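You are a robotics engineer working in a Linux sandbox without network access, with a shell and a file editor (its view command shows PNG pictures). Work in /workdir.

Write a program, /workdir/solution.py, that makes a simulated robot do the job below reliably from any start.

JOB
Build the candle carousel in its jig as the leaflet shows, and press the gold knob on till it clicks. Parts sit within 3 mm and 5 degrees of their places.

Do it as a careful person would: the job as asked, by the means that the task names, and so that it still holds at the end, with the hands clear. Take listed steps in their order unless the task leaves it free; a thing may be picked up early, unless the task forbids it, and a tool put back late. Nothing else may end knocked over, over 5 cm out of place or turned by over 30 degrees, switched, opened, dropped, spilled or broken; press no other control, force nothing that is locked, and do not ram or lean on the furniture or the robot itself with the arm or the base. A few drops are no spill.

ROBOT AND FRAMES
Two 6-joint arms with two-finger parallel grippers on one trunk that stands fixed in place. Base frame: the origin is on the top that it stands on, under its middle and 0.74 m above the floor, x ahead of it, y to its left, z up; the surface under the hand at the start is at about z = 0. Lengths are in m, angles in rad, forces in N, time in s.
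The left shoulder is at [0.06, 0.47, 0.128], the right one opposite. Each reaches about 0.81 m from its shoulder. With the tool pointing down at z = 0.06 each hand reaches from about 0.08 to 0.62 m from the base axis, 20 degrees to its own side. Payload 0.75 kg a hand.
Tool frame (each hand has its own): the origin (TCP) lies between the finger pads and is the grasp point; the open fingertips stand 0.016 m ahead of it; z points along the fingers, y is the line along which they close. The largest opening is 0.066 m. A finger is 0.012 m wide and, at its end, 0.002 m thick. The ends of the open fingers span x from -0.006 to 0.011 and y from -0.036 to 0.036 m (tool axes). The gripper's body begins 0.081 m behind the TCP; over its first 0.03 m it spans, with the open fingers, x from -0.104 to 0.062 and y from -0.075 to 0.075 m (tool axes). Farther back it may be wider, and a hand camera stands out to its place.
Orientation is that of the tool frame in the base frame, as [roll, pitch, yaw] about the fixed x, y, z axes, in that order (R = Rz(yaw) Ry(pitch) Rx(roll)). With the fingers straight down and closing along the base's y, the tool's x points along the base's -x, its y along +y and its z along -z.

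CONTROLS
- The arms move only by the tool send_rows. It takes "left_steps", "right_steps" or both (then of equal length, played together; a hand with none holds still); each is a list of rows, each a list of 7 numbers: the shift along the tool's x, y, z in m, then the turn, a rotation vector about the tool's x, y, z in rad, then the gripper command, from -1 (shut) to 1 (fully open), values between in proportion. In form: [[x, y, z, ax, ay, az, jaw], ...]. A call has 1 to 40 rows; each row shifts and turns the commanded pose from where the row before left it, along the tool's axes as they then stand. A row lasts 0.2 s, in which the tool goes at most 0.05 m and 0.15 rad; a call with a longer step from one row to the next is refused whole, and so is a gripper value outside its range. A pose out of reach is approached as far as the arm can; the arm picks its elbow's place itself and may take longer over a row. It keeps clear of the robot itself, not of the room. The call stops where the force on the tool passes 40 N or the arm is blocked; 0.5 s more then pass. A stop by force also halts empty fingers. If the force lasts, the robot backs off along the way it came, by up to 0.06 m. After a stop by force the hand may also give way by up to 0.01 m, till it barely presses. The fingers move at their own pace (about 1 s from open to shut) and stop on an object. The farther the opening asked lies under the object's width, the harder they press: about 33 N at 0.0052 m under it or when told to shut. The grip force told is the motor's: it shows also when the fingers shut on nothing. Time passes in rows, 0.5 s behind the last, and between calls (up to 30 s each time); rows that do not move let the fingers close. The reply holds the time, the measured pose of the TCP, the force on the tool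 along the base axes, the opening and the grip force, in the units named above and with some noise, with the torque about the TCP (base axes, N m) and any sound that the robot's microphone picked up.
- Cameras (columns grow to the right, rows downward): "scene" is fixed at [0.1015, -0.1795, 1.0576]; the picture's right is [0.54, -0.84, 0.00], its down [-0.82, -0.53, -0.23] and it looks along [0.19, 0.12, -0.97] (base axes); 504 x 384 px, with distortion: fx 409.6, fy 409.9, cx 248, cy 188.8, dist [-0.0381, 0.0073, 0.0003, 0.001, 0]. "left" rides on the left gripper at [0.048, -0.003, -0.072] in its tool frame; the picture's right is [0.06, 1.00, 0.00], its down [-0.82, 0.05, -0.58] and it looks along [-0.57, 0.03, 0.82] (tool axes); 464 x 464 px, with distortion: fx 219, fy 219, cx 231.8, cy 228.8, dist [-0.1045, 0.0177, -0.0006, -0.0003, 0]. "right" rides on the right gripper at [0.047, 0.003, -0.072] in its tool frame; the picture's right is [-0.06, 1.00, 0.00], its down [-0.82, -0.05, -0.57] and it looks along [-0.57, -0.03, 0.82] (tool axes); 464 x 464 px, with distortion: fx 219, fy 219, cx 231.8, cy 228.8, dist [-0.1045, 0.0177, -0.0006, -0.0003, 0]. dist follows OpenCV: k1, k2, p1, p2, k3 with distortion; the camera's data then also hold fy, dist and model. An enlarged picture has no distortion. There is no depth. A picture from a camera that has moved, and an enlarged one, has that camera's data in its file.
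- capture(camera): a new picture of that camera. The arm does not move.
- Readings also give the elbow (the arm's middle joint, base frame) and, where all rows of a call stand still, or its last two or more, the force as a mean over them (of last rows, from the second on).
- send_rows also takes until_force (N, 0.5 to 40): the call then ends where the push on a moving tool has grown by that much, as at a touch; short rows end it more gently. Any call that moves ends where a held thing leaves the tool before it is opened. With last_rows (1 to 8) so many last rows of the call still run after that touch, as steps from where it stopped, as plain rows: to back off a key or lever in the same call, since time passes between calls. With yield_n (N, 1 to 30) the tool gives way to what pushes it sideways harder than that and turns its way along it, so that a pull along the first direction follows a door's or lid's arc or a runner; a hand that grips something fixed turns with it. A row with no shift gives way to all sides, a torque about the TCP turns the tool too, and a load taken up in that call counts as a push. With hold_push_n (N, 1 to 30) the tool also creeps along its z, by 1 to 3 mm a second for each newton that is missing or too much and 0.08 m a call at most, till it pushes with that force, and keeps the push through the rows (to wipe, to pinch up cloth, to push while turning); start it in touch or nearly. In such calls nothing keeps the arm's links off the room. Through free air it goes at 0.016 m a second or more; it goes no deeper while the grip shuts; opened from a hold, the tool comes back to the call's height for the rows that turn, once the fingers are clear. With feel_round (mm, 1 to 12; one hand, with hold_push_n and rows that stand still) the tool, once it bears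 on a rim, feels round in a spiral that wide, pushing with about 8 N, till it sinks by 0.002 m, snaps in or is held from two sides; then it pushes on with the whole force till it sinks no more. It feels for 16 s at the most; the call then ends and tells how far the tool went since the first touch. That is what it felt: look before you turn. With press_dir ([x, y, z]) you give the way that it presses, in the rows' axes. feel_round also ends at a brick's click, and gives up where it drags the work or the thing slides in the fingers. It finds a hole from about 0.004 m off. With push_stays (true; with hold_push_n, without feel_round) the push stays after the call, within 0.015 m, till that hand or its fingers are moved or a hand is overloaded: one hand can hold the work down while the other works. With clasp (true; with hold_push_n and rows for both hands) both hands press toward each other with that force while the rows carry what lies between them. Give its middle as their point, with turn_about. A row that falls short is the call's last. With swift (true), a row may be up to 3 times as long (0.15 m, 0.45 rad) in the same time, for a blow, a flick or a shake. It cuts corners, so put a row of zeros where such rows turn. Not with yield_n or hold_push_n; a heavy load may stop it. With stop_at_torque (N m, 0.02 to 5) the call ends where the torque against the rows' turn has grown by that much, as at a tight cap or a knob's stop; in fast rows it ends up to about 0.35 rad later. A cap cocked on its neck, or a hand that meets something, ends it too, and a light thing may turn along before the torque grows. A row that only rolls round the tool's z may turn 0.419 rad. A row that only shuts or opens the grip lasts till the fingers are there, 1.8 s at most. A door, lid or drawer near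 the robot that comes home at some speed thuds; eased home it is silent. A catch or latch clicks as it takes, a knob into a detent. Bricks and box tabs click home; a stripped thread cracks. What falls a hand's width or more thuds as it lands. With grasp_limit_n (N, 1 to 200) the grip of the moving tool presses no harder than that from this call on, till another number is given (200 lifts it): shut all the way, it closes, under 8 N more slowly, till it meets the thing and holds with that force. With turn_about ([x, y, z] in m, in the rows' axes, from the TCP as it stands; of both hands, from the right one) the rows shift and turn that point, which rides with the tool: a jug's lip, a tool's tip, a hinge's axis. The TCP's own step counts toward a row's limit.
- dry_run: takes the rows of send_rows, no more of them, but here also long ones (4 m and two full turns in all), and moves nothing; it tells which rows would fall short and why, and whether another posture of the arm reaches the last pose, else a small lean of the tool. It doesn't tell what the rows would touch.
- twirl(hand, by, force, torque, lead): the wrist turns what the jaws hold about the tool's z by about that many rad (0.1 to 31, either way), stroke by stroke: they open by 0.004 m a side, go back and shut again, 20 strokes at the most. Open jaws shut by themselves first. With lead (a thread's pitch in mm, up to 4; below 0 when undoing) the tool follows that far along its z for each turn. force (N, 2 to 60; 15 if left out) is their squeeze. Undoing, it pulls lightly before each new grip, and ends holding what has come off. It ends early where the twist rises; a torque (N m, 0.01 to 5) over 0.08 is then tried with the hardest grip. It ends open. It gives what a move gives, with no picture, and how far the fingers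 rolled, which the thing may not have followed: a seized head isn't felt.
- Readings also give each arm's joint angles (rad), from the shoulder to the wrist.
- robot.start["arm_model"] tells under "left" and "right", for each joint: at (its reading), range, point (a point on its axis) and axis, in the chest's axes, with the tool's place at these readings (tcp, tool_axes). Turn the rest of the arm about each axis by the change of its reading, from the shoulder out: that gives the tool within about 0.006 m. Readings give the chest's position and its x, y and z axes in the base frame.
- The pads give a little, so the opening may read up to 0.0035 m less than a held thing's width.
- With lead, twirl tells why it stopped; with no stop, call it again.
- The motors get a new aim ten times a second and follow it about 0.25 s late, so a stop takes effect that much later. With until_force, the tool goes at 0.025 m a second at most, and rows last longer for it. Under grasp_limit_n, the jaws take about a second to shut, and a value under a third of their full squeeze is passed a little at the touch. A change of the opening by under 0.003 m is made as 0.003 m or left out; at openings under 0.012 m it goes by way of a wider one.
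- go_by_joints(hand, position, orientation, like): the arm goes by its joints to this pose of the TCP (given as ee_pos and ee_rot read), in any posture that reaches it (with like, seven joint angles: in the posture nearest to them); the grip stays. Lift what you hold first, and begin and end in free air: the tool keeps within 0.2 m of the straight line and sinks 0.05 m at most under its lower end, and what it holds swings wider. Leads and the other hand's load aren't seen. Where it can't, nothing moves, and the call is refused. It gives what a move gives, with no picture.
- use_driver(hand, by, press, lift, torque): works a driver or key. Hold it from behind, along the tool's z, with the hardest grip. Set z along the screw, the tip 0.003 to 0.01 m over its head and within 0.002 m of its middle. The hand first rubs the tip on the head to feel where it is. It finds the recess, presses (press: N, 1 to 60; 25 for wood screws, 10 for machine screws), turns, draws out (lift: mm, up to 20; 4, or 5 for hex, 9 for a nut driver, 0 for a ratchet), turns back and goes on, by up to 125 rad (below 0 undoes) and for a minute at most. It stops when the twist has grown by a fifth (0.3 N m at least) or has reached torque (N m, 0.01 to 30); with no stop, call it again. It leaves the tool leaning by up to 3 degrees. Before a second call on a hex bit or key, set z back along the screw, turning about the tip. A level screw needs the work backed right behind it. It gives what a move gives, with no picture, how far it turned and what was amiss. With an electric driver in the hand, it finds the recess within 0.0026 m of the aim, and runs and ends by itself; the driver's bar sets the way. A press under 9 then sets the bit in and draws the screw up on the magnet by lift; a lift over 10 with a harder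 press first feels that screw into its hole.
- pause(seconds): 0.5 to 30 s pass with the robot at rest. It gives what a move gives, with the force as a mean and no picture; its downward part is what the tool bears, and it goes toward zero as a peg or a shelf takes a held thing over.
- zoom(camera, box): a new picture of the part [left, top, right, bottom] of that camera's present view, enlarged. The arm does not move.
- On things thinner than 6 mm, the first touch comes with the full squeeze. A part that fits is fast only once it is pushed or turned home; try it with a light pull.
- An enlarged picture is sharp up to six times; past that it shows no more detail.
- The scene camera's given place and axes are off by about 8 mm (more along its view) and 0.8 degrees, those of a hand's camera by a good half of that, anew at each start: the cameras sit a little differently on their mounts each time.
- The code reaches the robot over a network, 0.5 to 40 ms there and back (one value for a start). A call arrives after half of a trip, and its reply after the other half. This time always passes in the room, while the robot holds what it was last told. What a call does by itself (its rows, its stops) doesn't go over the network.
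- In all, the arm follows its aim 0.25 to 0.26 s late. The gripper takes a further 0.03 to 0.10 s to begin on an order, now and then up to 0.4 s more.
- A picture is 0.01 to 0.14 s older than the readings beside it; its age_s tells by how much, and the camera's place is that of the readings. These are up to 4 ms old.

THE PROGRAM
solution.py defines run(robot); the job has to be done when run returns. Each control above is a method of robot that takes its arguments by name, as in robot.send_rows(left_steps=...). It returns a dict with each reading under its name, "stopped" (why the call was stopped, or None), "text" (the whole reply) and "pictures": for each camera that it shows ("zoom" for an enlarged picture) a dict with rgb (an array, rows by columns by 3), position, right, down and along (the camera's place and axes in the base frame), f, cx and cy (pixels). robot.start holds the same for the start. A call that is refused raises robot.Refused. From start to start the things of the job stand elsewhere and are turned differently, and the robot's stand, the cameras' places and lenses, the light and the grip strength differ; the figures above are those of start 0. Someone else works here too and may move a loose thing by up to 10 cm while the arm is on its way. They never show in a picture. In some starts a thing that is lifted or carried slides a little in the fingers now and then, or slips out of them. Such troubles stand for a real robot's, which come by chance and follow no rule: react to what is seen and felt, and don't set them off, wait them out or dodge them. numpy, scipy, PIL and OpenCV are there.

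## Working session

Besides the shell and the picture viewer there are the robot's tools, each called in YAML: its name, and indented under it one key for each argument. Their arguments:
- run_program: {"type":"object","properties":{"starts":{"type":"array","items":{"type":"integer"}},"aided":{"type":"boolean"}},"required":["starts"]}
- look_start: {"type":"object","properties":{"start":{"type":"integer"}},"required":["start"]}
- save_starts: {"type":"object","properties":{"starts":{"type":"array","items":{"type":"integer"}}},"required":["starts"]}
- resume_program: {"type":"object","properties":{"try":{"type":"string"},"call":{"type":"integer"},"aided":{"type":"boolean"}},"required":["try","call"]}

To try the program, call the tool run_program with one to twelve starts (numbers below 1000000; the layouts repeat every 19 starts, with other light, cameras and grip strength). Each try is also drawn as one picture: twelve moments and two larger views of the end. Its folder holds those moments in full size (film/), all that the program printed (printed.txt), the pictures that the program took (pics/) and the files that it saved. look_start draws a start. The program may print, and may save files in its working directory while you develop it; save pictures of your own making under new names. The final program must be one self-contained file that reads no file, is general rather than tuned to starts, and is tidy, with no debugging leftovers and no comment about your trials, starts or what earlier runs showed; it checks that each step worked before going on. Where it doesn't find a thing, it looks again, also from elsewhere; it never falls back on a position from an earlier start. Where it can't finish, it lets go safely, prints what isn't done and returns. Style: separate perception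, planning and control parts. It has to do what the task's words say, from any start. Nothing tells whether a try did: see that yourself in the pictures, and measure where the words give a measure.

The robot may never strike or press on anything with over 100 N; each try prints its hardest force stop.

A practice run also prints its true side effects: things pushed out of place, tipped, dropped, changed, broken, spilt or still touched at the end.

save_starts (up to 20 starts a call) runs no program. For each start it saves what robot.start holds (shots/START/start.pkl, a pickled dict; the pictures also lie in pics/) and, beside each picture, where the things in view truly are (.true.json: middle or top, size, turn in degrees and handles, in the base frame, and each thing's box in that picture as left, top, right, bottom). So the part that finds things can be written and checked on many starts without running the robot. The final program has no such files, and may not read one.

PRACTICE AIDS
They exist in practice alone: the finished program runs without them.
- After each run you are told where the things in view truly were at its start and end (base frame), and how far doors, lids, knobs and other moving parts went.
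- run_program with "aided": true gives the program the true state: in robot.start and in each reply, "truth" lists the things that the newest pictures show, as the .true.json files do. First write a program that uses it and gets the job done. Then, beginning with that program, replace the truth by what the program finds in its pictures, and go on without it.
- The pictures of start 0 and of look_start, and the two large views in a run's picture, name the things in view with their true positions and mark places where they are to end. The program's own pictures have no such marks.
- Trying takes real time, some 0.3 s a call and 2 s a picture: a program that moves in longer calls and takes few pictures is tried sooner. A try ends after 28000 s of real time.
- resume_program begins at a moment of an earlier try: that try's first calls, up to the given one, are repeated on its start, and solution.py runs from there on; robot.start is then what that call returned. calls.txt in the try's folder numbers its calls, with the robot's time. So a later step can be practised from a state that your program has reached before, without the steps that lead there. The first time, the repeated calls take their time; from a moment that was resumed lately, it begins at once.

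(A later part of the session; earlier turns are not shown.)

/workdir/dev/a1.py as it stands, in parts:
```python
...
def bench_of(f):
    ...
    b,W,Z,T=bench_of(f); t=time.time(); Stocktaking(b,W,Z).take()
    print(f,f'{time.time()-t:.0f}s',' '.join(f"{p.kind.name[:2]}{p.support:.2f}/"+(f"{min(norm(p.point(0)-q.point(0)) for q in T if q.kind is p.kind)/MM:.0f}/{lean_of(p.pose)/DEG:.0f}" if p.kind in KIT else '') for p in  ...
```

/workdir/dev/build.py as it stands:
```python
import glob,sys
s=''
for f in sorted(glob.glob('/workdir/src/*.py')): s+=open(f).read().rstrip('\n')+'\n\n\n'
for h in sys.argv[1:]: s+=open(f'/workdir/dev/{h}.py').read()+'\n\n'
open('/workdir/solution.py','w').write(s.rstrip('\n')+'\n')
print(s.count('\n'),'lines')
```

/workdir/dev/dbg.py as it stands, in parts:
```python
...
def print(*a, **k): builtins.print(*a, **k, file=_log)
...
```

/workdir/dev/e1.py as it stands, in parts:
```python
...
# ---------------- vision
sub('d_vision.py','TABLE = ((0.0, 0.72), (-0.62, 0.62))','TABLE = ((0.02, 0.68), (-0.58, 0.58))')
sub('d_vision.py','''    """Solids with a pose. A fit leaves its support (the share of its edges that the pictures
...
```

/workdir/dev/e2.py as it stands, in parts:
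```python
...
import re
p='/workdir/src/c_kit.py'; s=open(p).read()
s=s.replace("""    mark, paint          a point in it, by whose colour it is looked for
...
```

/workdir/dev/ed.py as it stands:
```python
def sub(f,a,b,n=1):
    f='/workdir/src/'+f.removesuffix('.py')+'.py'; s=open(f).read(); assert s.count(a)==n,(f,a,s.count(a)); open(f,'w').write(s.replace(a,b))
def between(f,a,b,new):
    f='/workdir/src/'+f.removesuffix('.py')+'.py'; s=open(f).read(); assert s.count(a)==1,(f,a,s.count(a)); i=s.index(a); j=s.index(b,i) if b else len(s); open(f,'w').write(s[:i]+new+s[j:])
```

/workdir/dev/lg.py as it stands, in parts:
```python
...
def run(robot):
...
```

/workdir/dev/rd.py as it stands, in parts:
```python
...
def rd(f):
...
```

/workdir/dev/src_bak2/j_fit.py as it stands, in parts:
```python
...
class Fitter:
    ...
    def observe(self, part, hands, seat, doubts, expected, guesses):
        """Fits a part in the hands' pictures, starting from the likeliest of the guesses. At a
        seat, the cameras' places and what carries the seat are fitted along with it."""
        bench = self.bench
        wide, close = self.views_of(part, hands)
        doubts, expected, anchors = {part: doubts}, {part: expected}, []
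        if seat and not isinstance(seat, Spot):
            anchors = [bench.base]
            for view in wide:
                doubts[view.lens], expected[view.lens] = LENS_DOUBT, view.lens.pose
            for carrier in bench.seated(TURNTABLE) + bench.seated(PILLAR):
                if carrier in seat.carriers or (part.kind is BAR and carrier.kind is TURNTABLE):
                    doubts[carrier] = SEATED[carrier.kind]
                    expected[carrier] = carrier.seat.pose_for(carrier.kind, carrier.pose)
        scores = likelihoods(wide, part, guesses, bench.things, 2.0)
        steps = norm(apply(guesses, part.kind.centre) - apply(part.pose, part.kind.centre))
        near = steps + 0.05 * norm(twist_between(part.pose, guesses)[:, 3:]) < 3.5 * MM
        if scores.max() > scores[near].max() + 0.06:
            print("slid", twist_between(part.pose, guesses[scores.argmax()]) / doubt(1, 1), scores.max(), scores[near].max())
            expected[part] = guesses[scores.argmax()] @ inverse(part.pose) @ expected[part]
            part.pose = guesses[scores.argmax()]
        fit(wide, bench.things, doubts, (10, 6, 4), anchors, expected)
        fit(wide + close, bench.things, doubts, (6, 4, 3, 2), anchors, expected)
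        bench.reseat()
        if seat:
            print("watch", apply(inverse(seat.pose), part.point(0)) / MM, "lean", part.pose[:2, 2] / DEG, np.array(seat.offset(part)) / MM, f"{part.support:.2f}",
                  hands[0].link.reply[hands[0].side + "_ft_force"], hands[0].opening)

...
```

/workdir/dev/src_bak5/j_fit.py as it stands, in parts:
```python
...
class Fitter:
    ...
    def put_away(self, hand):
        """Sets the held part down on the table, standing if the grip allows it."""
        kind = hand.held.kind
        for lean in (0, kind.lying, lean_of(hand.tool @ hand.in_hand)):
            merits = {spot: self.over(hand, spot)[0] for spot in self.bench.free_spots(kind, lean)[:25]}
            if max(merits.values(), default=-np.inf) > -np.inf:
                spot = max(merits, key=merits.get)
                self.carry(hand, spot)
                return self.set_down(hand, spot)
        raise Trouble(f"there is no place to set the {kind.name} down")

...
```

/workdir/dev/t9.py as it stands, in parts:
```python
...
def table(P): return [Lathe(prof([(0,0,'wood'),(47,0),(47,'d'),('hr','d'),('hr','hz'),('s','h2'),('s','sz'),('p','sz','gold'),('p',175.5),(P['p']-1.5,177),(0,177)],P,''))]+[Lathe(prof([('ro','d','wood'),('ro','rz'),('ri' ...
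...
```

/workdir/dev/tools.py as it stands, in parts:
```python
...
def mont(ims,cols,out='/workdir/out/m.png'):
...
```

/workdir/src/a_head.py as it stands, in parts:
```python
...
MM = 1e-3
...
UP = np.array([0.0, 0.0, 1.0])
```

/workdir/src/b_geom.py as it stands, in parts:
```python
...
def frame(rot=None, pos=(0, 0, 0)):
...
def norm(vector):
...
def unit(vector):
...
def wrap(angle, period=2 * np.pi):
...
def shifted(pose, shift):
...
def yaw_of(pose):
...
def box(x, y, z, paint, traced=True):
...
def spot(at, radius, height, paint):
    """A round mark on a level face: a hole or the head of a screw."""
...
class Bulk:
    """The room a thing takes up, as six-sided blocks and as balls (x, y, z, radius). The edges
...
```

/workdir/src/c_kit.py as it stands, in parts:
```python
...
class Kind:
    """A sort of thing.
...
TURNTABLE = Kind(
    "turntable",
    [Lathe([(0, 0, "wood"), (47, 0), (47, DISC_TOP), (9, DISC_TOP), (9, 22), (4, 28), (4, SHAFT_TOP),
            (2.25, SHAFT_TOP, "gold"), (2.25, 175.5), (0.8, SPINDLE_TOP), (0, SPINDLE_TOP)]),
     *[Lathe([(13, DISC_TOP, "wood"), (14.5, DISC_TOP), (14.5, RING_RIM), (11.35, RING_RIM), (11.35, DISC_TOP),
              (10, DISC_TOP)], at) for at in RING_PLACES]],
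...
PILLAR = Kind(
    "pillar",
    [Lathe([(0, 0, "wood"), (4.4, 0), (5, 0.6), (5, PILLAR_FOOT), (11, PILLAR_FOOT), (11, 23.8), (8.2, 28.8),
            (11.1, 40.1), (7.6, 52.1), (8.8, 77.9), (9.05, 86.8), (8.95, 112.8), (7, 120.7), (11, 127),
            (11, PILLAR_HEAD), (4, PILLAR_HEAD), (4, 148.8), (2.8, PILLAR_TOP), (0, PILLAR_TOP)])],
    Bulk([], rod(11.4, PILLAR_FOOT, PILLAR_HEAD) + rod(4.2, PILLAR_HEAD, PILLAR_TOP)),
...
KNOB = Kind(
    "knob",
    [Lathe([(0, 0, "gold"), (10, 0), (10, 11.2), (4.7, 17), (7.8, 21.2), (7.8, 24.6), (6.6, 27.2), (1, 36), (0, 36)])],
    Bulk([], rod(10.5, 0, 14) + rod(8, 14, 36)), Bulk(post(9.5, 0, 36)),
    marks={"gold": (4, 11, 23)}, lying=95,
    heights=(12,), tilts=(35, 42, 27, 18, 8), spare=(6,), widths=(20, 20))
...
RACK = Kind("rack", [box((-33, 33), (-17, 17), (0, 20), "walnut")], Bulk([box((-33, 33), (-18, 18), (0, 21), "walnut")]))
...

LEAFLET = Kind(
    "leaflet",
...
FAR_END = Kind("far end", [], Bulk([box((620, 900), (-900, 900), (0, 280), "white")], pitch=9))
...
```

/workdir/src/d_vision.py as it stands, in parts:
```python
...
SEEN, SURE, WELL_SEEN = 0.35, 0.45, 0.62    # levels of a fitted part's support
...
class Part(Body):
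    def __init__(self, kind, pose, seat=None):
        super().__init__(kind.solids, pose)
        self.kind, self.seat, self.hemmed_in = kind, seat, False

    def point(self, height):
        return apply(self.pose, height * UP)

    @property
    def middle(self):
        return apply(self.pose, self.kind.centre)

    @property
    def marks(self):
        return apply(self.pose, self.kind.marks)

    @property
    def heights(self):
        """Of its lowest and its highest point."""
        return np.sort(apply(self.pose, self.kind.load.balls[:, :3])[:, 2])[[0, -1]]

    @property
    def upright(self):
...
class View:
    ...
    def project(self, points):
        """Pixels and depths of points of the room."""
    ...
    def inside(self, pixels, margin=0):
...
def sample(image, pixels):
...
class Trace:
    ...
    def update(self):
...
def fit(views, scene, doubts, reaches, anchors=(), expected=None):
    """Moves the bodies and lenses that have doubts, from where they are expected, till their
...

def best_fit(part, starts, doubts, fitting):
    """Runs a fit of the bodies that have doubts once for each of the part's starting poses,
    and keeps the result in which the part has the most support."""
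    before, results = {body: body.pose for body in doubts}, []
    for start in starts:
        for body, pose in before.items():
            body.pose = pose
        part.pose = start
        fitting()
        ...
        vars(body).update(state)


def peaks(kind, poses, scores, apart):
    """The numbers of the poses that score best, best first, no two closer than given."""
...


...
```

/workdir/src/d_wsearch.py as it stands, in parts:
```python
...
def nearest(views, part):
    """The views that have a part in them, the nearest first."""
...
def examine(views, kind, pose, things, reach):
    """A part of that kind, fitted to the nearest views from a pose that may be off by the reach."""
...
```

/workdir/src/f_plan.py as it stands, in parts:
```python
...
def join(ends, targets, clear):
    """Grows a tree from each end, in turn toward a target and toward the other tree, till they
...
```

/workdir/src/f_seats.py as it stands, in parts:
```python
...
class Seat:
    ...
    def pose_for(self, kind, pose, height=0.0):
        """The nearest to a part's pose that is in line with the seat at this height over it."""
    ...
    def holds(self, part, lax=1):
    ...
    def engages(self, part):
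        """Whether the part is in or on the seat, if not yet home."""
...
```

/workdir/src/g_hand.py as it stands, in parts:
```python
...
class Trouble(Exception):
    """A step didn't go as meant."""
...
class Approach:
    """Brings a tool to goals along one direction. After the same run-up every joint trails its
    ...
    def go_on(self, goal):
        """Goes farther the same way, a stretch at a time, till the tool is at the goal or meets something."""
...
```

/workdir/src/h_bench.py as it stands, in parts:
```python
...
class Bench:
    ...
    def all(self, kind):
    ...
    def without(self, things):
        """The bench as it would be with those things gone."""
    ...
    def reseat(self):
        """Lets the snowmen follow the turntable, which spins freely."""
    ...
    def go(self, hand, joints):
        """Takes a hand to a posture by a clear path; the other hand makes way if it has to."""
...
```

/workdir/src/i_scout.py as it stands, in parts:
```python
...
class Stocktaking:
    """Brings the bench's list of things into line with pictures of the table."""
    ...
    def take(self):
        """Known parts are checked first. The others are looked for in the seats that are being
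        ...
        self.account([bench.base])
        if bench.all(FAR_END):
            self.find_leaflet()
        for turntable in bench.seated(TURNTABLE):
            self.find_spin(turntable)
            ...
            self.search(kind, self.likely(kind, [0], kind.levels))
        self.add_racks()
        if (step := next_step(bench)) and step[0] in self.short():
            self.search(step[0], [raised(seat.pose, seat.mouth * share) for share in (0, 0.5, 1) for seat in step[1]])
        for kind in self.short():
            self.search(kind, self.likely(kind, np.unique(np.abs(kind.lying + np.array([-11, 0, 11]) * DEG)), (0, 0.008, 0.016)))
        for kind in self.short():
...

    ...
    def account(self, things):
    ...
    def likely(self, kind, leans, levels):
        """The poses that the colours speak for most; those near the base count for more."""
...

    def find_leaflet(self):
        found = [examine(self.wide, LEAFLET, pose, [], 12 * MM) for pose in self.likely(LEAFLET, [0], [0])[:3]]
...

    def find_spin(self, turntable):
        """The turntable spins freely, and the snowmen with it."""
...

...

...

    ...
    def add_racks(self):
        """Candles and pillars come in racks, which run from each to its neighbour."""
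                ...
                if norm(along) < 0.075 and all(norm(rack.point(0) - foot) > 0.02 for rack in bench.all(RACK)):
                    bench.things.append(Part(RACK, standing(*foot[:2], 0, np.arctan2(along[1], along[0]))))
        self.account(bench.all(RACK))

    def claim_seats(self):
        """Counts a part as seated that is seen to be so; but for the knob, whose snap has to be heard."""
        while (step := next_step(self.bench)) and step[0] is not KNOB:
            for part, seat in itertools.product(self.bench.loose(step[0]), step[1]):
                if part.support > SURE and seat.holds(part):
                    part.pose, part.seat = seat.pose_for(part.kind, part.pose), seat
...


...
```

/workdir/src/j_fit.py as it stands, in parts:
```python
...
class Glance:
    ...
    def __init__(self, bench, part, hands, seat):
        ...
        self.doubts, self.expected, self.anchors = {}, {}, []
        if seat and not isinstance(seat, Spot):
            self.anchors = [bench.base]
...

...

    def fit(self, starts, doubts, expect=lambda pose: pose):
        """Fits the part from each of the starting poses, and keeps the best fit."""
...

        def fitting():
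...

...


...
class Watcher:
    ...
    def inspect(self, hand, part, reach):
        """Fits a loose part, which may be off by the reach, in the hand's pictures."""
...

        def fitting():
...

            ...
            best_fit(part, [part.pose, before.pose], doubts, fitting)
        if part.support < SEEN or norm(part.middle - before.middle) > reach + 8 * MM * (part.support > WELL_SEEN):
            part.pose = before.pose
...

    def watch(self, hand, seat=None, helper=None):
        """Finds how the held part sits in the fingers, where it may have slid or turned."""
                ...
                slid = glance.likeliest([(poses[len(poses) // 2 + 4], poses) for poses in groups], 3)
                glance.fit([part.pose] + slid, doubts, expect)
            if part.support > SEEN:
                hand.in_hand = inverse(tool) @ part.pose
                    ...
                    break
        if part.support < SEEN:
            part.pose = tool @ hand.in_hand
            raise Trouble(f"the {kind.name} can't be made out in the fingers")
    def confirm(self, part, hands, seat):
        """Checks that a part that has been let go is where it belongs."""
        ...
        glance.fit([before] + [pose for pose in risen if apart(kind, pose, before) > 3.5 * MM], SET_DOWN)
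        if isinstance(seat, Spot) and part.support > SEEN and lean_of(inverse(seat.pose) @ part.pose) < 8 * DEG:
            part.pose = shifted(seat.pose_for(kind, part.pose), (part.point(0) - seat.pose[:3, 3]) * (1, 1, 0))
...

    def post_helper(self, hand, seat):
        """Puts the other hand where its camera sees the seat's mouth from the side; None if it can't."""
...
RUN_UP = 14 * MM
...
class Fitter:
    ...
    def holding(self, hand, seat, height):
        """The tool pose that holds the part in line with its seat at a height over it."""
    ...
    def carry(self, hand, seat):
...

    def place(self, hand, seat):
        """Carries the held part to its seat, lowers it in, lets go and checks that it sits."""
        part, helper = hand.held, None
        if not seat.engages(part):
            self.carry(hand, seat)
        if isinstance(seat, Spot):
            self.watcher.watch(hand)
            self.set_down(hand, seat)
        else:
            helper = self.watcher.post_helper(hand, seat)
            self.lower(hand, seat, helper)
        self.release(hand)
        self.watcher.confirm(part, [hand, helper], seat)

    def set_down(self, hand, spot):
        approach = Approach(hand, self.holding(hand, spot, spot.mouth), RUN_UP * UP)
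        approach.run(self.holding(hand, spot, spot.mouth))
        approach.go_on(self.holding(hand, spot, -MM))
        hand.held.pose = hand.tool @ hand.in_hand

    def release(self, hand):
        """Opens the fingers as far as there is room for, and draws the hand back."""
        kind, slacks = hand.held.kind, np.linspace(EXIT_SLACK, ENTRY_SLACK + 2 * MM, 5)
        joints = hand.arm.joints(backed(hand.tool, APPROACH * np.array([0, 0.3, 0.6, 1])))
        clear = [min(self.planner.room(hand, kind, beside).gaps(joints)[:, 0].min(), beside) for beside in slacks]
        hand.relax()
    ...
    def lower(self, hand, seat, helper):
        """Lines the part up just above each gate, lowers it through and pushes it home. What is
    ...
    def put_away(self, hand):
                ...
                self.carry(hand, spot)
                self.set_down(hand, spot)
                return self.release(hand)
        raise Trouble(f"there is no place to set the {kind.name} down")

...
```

View /tmp/m2.png

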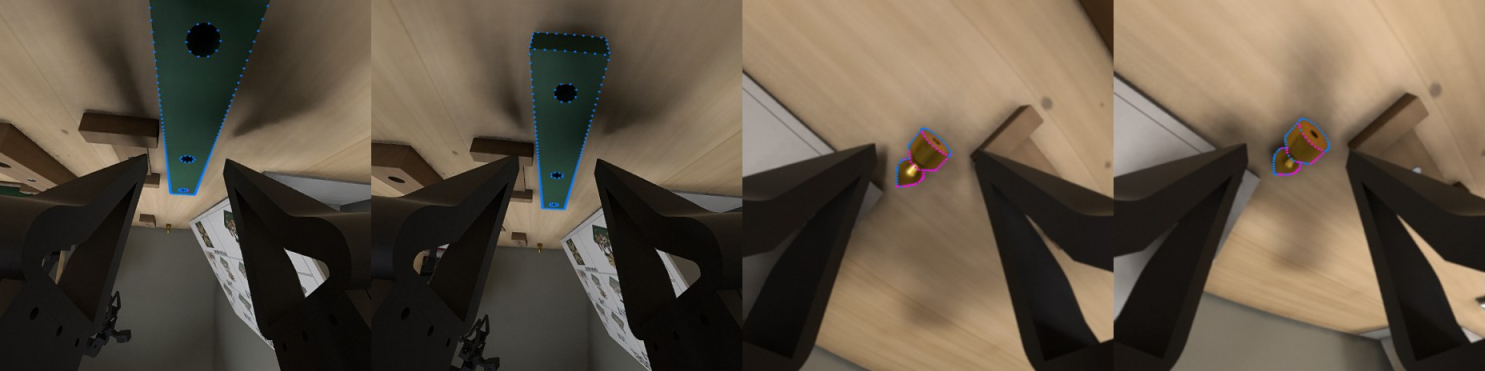

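```bash
cd /workdir/dev && cat > r1.py <<'E'
from rd import *
ims=[]
for f in sys.argv[1:]:
    S,base,W,Z,T=rd(f); c=base.point(0)+(.15,.22,0)
    vs=nearest(Z,Part(KNOB,frame(pos=c)))
    vs=sorted(vs,key=lambda v:-unit(v.eye-c)[2]+norm(v.eye-c)+3*(not v.inside(v.project(c)[0],100)))[:2]
    for v in vs:
        x,y=np.meshgrid(np.arange(-.06,.06,.0004),np.arange(.1,-.1,-.0004)); P=np.dstack([c[0]+x,c[1]+y,0*x+.010])
        im=np.ascontiguousarray(sample(v.rgb,v.project(P)[0]).astype(np.uint8)[...,::-1])
        for k in range(0,500,50): im[k,:8]=0
        for k in range(0,300,50): im[:8,k]=0
        ims.append(im)
    print((c/MM).round())
mont(ims,6,'/tmp/m.png')
E
python3 r1.py $(ls ../runs/033_start10/round*.pkl | head -1) $(ls ../runs/033_start5/round*.pkl | head -1) $(ls ../runs/028_start18/round*.pkl | head -1)
```

```text
[481. 245.   0.]
[477. 240.   0.]
[480.  90.   0.]
```

View /tmp/m.png

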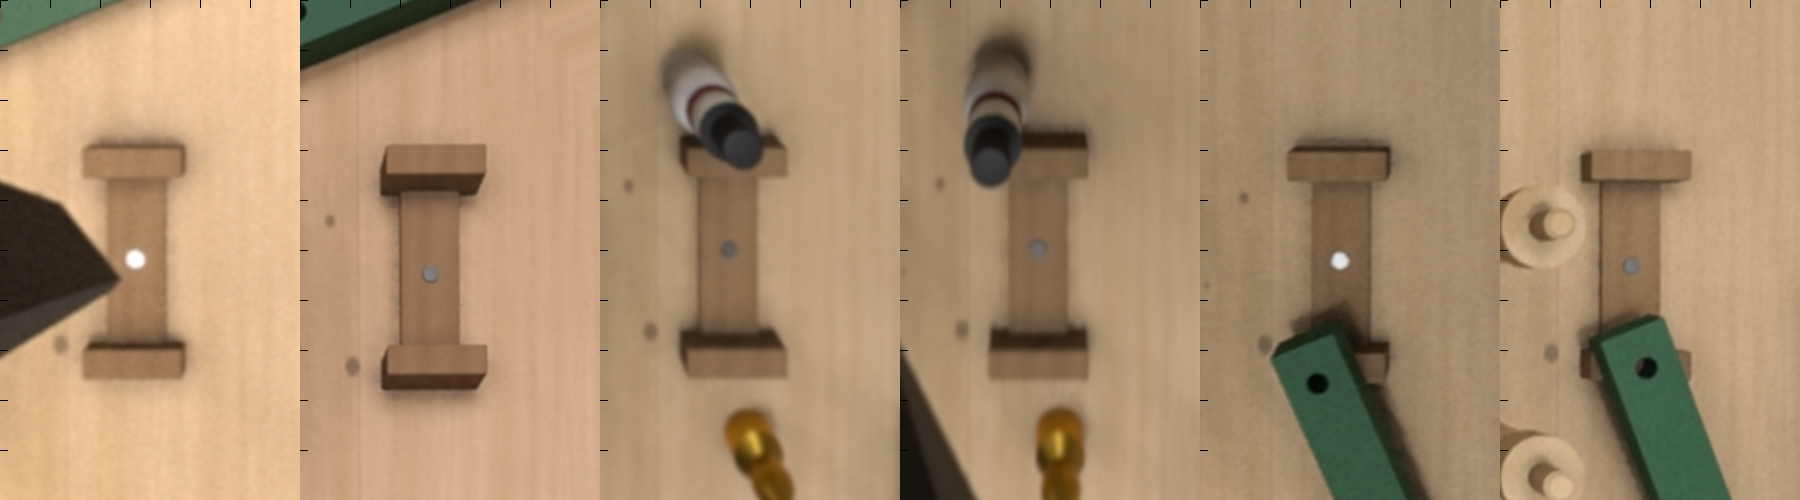

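```bash
cd /workdir/dev && python3 - <<'E'
from ed import *
sub('c_kit.py','''LEAFLET = Kind(''','''# The rest that the bar is meant to lie on: two blocks on a strip.
REST_BLOCKS = [box(ends, (-20, 20), (0, 10), "walnut") for ends in ((-46, -34), (34, 46))]
REST_BLOCKS.append(box((-34, 34), (-12, 12), (0, 2), "walnut"))
REST = Kind("rest", REST_BLOCKS, Bulk(REST_BLOCKS, pitch=0.012), period=180, marks={
    "wood": [*itertools.product((-40, 40), (-14, 0, 14), (9,)), (-18, 0, 2), (18, 0, 2)],
    "table": [(0, -22, 0), (0, 22, 0), (-58, 0, 0), (58, 0, 0)]})

LEAFLET = Kind(''')
sub('i_scout.py','''        self.add_racks()
''','''        self.add_racks()
        if not bench.all(REST):
            self.find_rest()
        self.account(bench.all(RACK) + bench.all(REST))
''')
sub('i_scout.py','''np.arctan2(along[1], along[0]))))
        self.account(bench.all(RACK))
''','''np.arctan2(along[1], along[0]))))

    def find_rest(self):
        for pose in self.likely(REST, [0], [0])[:8]:
            rest = examine(self.close, REST, pose, self.bench.things, 8 * MM)
            if rest.support > SURE:
                return self.bench.things.append(rest)
''')
E
cat > r2.py <<'E'
from a1 import *
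def fr(self):
    out=[];t=time.time()
    for k,pose in enumerate(self.likely(REST,[0],[0])[:8]):
        r=examine(self.close,REST,pose,self.bench.things,8*MM); d=(r.point(0)-self.bench.base.point(0))[:2]/MM
        out.append(f"{'*' if norm(d-(145,215))<6 and abs(wrap(yaw_of(r.pose)-np.pi/2,np.pi))<.06 else ''}{r.support:.2f}")
    print(f.split('/')[-2],' '.join(out),f'{time.time()-t:.0f}s',flush=True); raise StopIteration
Stocktaking.find_rest=fr
for d in sys.argv[1:]:
    f=sorted(glob.glob(d+'/round*.pkl'))[0]; b,W,Z,T=bench_of(f)
    try: Stocktaking(b,W,Z).take()
    except StopIteration: pass
E
export OMP_NUM_THREADS=1 OPENBLAS_NUM_THREADS=1; (python3 r2.py ../runs/027_start* ../runs/033_start* > /tmp/o1 2>&1 & python3 r2.py ../runs/028_start* ../runs/030_start* > /tmp/o2 2>&1; wait); cat /tmp/o1 /tmp/o2
```

```text
027_start41 *0.92 0.27 0.06 0.16 0.25 0.06 0.29 0.23 4s
027_start42 *0.93 0.34 0.13 0.20 0.10 0.06 0.16 0.08 4s
027_start44 *0.93 0.47 0.21 0.16 0.17 0.18 0.32 0.26 4s
027_start45 *0.93 0.56 0.03 0.25 0.00 0.20 0.11 0.07 3s
027_start46 0.64 0.29 0.26 0.40 *0.92 0.25 0.17 0.11 4s
027_start47 *0.96 0.07 0.12 0.18 0.13 0.22 0.17 0.12 4s
027_start48 *0.95 0.29 0.30 0.29 0.06 0.30 0.35 0.19 4s
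027_start49 *0.95 0.04 0.18 0.19 0.34 0.16 0.00 0.11 4s
033_start10 0.63 0.12 0.23 0.22 *0.75 0.26 0.10 0.19 4s
033_start3 *0.93 0.27 0.24 0.06 0.24 0.11 0.12 0.25 4s
033_start5 0.61 *0.89 0.14 0.05 0.26 0.16 0.67 0.30 4s
033_start8 0.44 *0.91 0.20 0.13 0.19 0.08 0.07 0.00 3s
028_start18 0.23 *0.86 0.08 0.08 0.07 0.24 0.13 0.03 4s
028_start19 *0.89 0.45 0.06 0.22 0.22 0.44 0.00 0.16 4s
028_start20 0.12 0.24 *0.94 0.64 0.09 *0.94 0.33 0.16 4s
028_start23 *0.93 0.67 0.05 0.06 0.08 0.06 0.33 0.12 4s
028_start24 0.23 *0.92 0.10 0.06 0.12 0.00 0.17 0.09 4s
028_start33 0.41 *0.95 0.14 0.11 0.50 0.24 0.23 0.11 4s
Traceback (most recent call last):
  File "/workdir/dev/r2.py", line 10, in <module>
    f=sorted(glob.glob(d+'/round*.pkl'))[0]; b,W,Z,T=bench_of(f)
      ~~~~~~~~~~~~~~~~~~~~~~~~~~~~~~~~~~^^^
IndexError: list index out of range
```

```bash
cd /workdir/dev && python3 - <<'E'
from ed import *
between('i_scout.py','    def find_rest(self):','    def claim_seats','')
between('i_scout.py','    def find_leaflet(self):','    def find_spin','''    def find_fixture(self, kind, views, tries, least):
        """Looks for a thing that stays where it is, unless it is known; tells whether it is now."""
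        bench = self.bench
        if not bench.all(kind):
            found = [examine(views, kind, pose, bench.things, 12 * MM) for pose in self.likely(kind, [0], [0])[:tries]]
            bench.things += sorted((each for each in found if each.support > least), key=lambda each: -each.support)[:1]
        return bool(bench.all(kind))

''')
sub('i_scout.py','''        if bench.all(FAR_END):
            self.find_leaflet()
''','''        if self.find_fixture(LEAFLET, self.wide, 3, SEEN):
            bench.things = bench.without(bench.all(FAR_END)).things
''')
sub('i_scout.py','''        if not bench.all(REST):
            self.find_rest()
        self.account(bench.all(RACK) + bench.all(REST))
''','''        self.account(bench.all(RACK))
        self.find_fixture(REST, self.close, 10, 0.68)
        self.account(bench.all(REST))
''')
E
cd ..; grep -B7 "slid 131" runs/033_start3/log.txt | cut -c1-90;  grep -B12 "made out.*call 948" runs/033_start5/log.txt | cut -c1-90; grep -B7 "slid 83.7" runs/032_start8/log.txt | cut -c1-90; grep -h -B8 "^slid [2-9][0-9]" runs/03[23]*/log.txt | grep "^  fit\|^slid\|^--" | awk '/fit/{printf "%s %s, ",substr($4,1,2),$5} /slid/{print $0}' | cut -c1-150
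```

```text
  fit 222 fitting: pillar 0.39 [ 0.8  -1.12  1.31 -0.59 -2.35  0.23]
  fit 223 fitting: pillar 0.36 [ 0.24  0.29  1.8   0.31  0.67 -0.09]
  fit 224 fitting: pillar 0.19 [ 1.06 -1.12 -0.7  -0.    1.08 -0.01]
  fit 225 fitting: pillar 0.34 [ 0.03  0.06  0.    0.1  -0.02 -0.02]
  fit 226 fitting: pillar 0.24 [-2.31  0.48  0.45  1.29  2.97 -0.35]
  fit 227 fitting: pillar 0.27 [-1.25 -0.21 -0.4   1.09  2.11 -0.26]
  fit 228 fitting: pillar 0.35 [ 1.72 -0.43 -0.58  0.19  0.91 -0.07]
slid 131.1 [-43.49  -0.41  33.02   0.08 -76.51  -0.06]
  fit 162 fitting: pillar 0.23 [0.18 0.24 1.17 1.27 0.14 1.27]
  fit 163 fitting: pillar 0.16 [-0.5  -0.68  2.59  2.53  0.51  1.24]
  fit 164 fitting: pillar 0.22 [ 0.73  0.07  0.18  0.11 -0.01  1.08]
  fit 165 fitting: pillar 0.23 [-1.17 -1.6  -2.5   0.25 -0.05  0.02]
  fit 166 fitting: pillar 0.21 [-1.05 -1.79 -1.11  1.08  0.1   0.06]
  fit 167 fitting: pillar 0.21 [-1.24 -2.92 -1.9  -2.05 -0.27 -0.11]
  fit 168 fitting: pillar 0.34 [ 1.62  1.41 -2.84  0.79  0.08  1.84]
  fit 169 fitting: pillar 0.16 [-0.35 -0.62  1.16  2.83  0.53  1.21]
  fit 170 fitting: pillar 0.33 [ 1.3   0.57 -1.27  0.29  0.01  1.22]
  fit 171 fitting: pillar 0.23 [-1.2  -1.62 -2.49  0.19 -0.02  0.01]
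  fit 172 fitting: pillar 0.21 [-1.06 -1.73 -1.13  1.1   0.11  0.06]
  fit 173 fitting: pillar 0.21 [-1.07 -2.92 -3.03 -2.1  -0.32 -0.11]
!!!!! the pillar can't be made out in the fingers @ watch call 948
  fit 238 fitting: pillar 0.07 [-1.1   0.62 -1.14 -0.08  0.02 -0.05]
  fit 239 fitting: pillar 0.37 [ 0.9  -0.08 -0.54 -0.07  0.15 -0.16]
  fit 240 fitting: pillar 0.13 [ 0.29 -0.91  0.04  0.82 -0.13  0.61]
  fit 241 fitting: pillar 0.36 [ 0.39  0.03 -0.02 -0.03  0.14 -0.13]
  fit 242 fitting: pillar 0.00 [ 0.  0.  0. -0.  0.  0.]
  fit 243 fitting: pillar 0.00 [ 0.  0.  0.  0. -0. -0.]
  fit 244 fitting: pillar 0.00 [ 0.  0.  0. -0.  0.  0.]
slid 83.7 [-40.86   0.28 -73.01   0.38  50.99   0.66]
ca 0.61, ca 0.88, ca 0.92, ca 0.75, slid 25.3 [20.33 -0.05 14.79 -0.22 -2.16  0.3 ]
pi 0.73, pi 0.22, pi 0.72, pi 0.74, pi 0.73, slid 31.0 [18.77  1.12 24.7  -0.36 -1.43  0.34]
sn 0.27, sn 0.42, sn 0.42, sn 0.40, sn 0.41, sn 0.37, sn 0.25, sn 0.39, slid 54.7 [-54.59  -1.82   2.87   5.26 -69.35  -0.26]
tu 0.26, tu 0.71, tu 0.71, slid 23.8 [17.07  0.58 16.54  0.48 -0.12  0.13]
pi 0.37, pi 0.07, pi 0.37, pi 0.13, pi 0.36, pi 0.00, pi 0.00, pi 0.00, slid 83.7 [-40.86   0.28 -73.01   0.38  50.99   0.66]
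pi 0.29, pi 0.44, pi 0.56, pi 0.56, pi 0.57, pi 0.38, pi 0.29, pi 0.29, slid 78.2 [ 41.73  -1.28  66.15  -0.19 -48.98  -0.31]
ca 0.64, ca 0.91, ca 0.87, ca 0.76, slid 24.1 [17.09 -0.76 16.82  0.74 -5.19 -1.01]
tu 0.44, tu 0.45, tu 0.53, tu 0.54, tu 0.55, tu 0.54, tu 0.57, tu 0.58, slid 52.1 [ 43.04  -0.03 -29.4   -0.02  24.66   0.3 ]
```

```bash
cd /workdir && grep -v "^     [a-z]" runs/033_start3/log.txt | grep -B22 "doesn't sit right.*call 574" | grep -v "^    run" | cut -c1-125; n1=$(grep -B8 "confirm 0.06" runs/033_start3/log.txt | grep -o "fit [0-9]*" | awk '{print $2}' | tr '\n' ' '); echo $n1; grep -B14 "confirm 0.06" runs/033_start3/log.txt | cut -c1-60 | grep fit
```

```text
inspect snowman [376.57 419.86   0.25] lean 0.1 yaw 2 sup 0.66 moved 0.4
  fit 112 fitting: snowman 0.62 [ 0.21  0.34 -0.3   0.02 -0.02 -0.22]
inspect snowman [376.78 420.2   -0.04] lean 0.1 yaw 1 sup 0.62 moved 0.5
gripped 18.5 t=860 call 560
  fit 113 fitting: snowman 0.51 [-0.05  0.29 -0.18 -0.18  0.07 -0.  ]
  fit 114 fitting: snowman 0.51 [-0.06 -0.01 -0.   -0.02  0.1  -0.  ]
  fit 115 fitting: snowman 0.50 [ 0.78 -4.24 -0.5  -7.48 -1.25 -0.04]
  fit 116 fitting: snowman 0.51 [-0.21  1.2  -0.18  1.3   0.34  0.01]
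  fit 117 fitting: snowman 0.50 [-1.19  6.62  0.25 10.05  1.93  0.05]
watch 0.51 d=0.5 [376.79 420.46  46.95] w=18.5 fz=-2.5  t=862 call 563
  fit 118 fitting: snowman 0.64 [ 0.79 -0.72  0.02 -1.04 -1.12 -0.  ]
watch 0.64 d=1.1 [184.   -28.69  29.78] w=18.5 fz=2.3  t=871 call 566
> set_down left t=871 call 566
    go_on  short 1.1 miss 1.1 load 3.7
> release left t=876 call 569
  fit 119 fitting: snowman 0.02 [-1.63 -2.21  0.26 -0.4  -1.04 -0.02]
  fit 120 fitting: snowman 0.05 [ 1.81 -0.52  0.28  0.02  0.32 -0.02]
confirm 0.05 [ 2.82 14.43] lean 0.2 t=880 call 574
!!!!! the snowman doesn't sit right @ make/place/confirm call 574
69 70 71
  fit 64 fitting: snowman 0.82 [ 0.67  0.08 -2.15 -2.35 -1.1
  fit 65 fitting: snowman 0.53 [-1.01 -0.62  0.18 -0.94  1.8
  fit 66 fitting: snowman 0.52 [-0.82 -0.87 -0.01 -1.37  1.3
  fit 67 fitting: snowman 0.53 [-0.38 -1.19  0.18 -1.86  0.8
  fit 68 fitting: snowman 0.54 [-4.38  2.61  0.73  3.88  6.8
  fit 69 fitting: snowman 0.44 [ 2.85 -4.07  0.39 -4.61 -3.1
  fit 70 fitting: snowman 0.06 [-0.77  0.11  0.3  -1.72  1.5
  fit 71 fitting: snowman 0.06 [ 0.18  0.4   0.88  0.66  0.4
```

```bash
cd /workdir && python3 - <<'E' && echo ok; grep -A16 "^stock.*call \(44[0-9]\|45[0-9]\|6[0-9][0-9]\)$" runs/033_start3/log.txt | grep "snowman\|stock" | cut -c1-100
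import cv2,numpy as np,sys
ims=[cv2.imread(f'runs/033_start3/fit{n:03d}.jpg')[:,:464] for n in (68,70,118,119)]
cv2.imwrite('/tmp/m2.png',cv2.resize(np.hstack(ims),None,fx=.8,fy=.8,interpolation=cv2.INTER_AREA))
E
```

```text
ok
stock 14 views cpu 21 t=667 call 443
     snowman [376.91 421.36   0.03] lean 0.4 yaw -5 sup 0.68
     snowman [367.81 363.43   0.4 ] lean 0.2 yaw -3 sup 0.65
     snowman [185.14 -14.93  -0.03] lean 0.2 yaw 8 sup 0.72
stock 14 views cpu 26 t=960 call 649
     snowman [301.56  20.12  34.21] lean 0.2 yaw -45 sup 1.14 seated
     snowman [349.19  44.91  34.02] lean 0.2 yaw 0 sup 1.15 seated
     snowman [174.6  -35.47   0.19] lean 0.3 yaw -7 sup 0.70
```

View /tmp/m2.png

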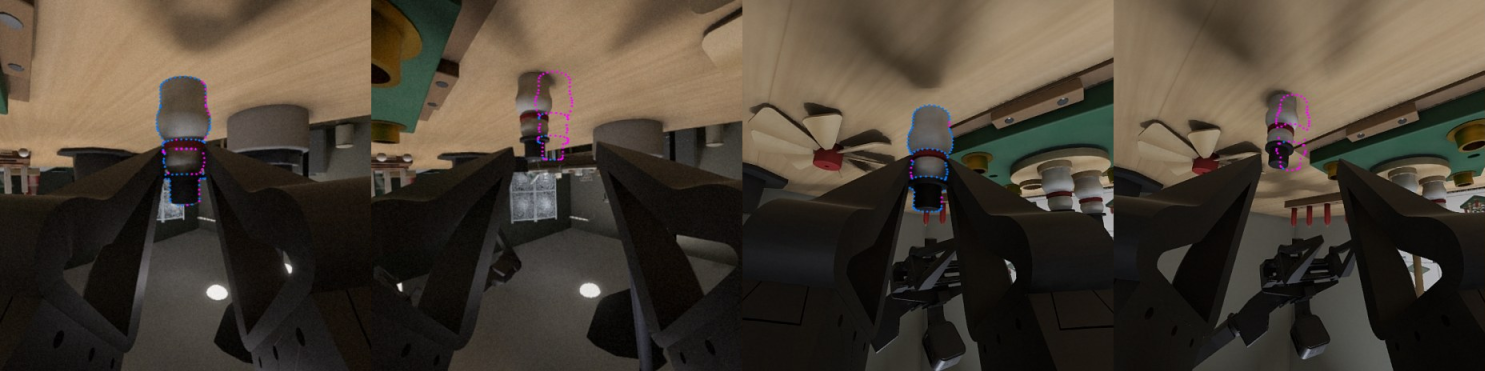

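```bash
cd /workdir/dev && python3 - <<'E'
from ed import *
sub('d_vision.py','''    @property
    def credit(self):''','''    @property
    def seen(self):
        """Whether a close look bore it out. Little shows of a wooden part that lies over the wooden table."""
        return self.support > SEEN * (0.55 if self.fallen and self.kind in (PILLAR, TURNTABLE) else 1)

    @property
    def credit(self):''')
between('d_vision.py','def best_fit(','def peaks','''def best_fit(part, starts, doubts, fitting, favour=0.0):
    """Runs a fit of the bodies that have doubts once for each of the part's starting poses, and
    keeps the result in which the part has the most support; the first is given the favour."""
    before, results = {body: body.pose for body in doubts}, []
    for start in starts:
        for body, pose in before.items():
            body.pose = pose
        part.pose = start
        fitting()
        results.append((part.support + favour * (not results), {body: vars(body).copy() for body in doubts}))
    for body, state in max(results, key=lambda result: result[0])[1].items():
        vars(body).update(state)


''')
sub('j_fit.py','def fit(self, starts, doubts, expect=lambda pose: pose):','def fit(self, starts, doubts, expect=lambda pose: pose, favour=0.0):')
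sub('j_fit.py','''        best_fit(part, starts, doubts, fitting)
        self.bench.reseat()''','''        best_fit(part, starts, doubts, fitting, favour)
        self.bench.reseat()''')
sub('j_fit.py','if part.support < SEEN or norm(part.middle','if not part.seen or norm(part.middle')
sub('j_fit.py','''                glance.fit([part.pose] + slid, doubts, expect)
            if part.support > SEEN:''','''                glance.fit([part.pose] + slid, doubts, expect, favour=0.12 if part.fallen else 0.03)
            if part.seen:''')
sub('j_fit.py','''        if part.support < SEEN:
            part.pose = tool''','''        if not part.seen:
            part.pose = tool''')
between('j_fit.py','        if isinstance(seat, Spot) and part.support','    def post_helper','''        if not (part.seen and seat.holds(part)):
            raise Trouble(f"the {kind.name} doesn't sit right")
        part.pose, part.seat = seat.pose_for(kind, part.pose), seat

''')
sub('j_fit.py','        if seat and not isinstance(seat, Spot):','        if seat:')
between('j_fit.py','    def place(self, hand, seat):','    def release','''    def place(self, hand, seat):
        """Carries the held part to its seat, lowers it in, lets go and checks that it sits."""
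        part = hand.held
        if not seat.engages(part):
            self.carry(hand, seat)
        if isinstance(seat, Spot):
            self.watcher.watch(hand)
            self.set_down(hand, seat)
            self.watcher.inspect(hand, part, 20 * MM)
        else:
            helper = self.watcher.post_helper(hand, seat)
            self.lower(hand, seat, helper)
            self.release(hand)
            self.watcher.confirm(part, [hand, helper], seat)

    def set_down(self, hand, spot):
        """Lowers the held part onto the table and lets go."""
        part, approach = hand.held, Approach(hand, self.holding(hand, spot, spot.mouth), RUN_UP * UP)
        approach.run(self.holding(hand, spot, spot.mouth))
        approach.go_on(self.holding(hand, spot, -MM))
        pose = hand.tool @ hand.in_hand
        part.pose = shifted(spot.pose_for(part.kind, pose), (pose - spot.pose)[:3, 3] * (1, 1, 0))
        self.release(hand)

''')
sub('j_fit.py','''                self.set_down(hand, spot)
                return self.release(hand)
''','''                return self.set_down(hand, spot)
''')
E
grep -n "class Spot" -A9 ../src/f_seats.py; export OMP_NUM_THREADS=1 OPENBLAS_NUM_THREADS=1; sed -i 's/if p.kind is not RACK))/if p.kind is not RACK), flush=True)/' a1.py; python3 a1.py $(ls ../runs/033_start10/round*.pkl | head -1) $(ls ../runs/028_start18/round*.pkl | head -1)
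```

```text
60:class Spot(Seat):
61-    """A free place on the table, where a part can be set down for a new grip."""
62-
63-    up = UP
64-
65-    def __init__(self, pose):
66-        super().__init__([Body([], pose)], (0, 0, 0), [(6, 4)])
67-
68-
69-def leaflet_steps(bench):
../runs/033_start10/round0109.pkl 57s ba0.00/ le0.58/ ba0.72/1/1 tu0.55/2/0 fa0.56/2/0 pi0.43/3/0 sn0.53/2/0 sn0.59/2/0 sn0.55/2/0 ca0.89/2/1 ca0.87/2/1 ca0.88/5/0 ca0.90/3/0 kn0.88/3/0 re0.75/ pi0.39/9/1
../runs/028_start18/round0108.pkl 23s ba0.00/ le0.69/ ba0.53/20/5 tu0.66/1/0 fa0.52/1/0 pi0.58/2/0 pi0.71/2/0 sn0.62/0/0 sn0.68/1/0 sn0.69/2/0 ca0.88/2/1 ca0.88/2/1 ca0.81/2/2 ca0.92/2/0 kn0.73/1/0 re0.86/
```

```bash
cd /workdir && python3 dev/lint.py 2>&1 | grep -v 'unused local' | head; python3 dev/build.py dbg lg
```

```text
unused top ['spot']
unused methods []
unread attrs []
unknown attrs ['DOUBT', 'merit', 'reshape']
long lines 6 max 137 lines 2735
2880 lines
```

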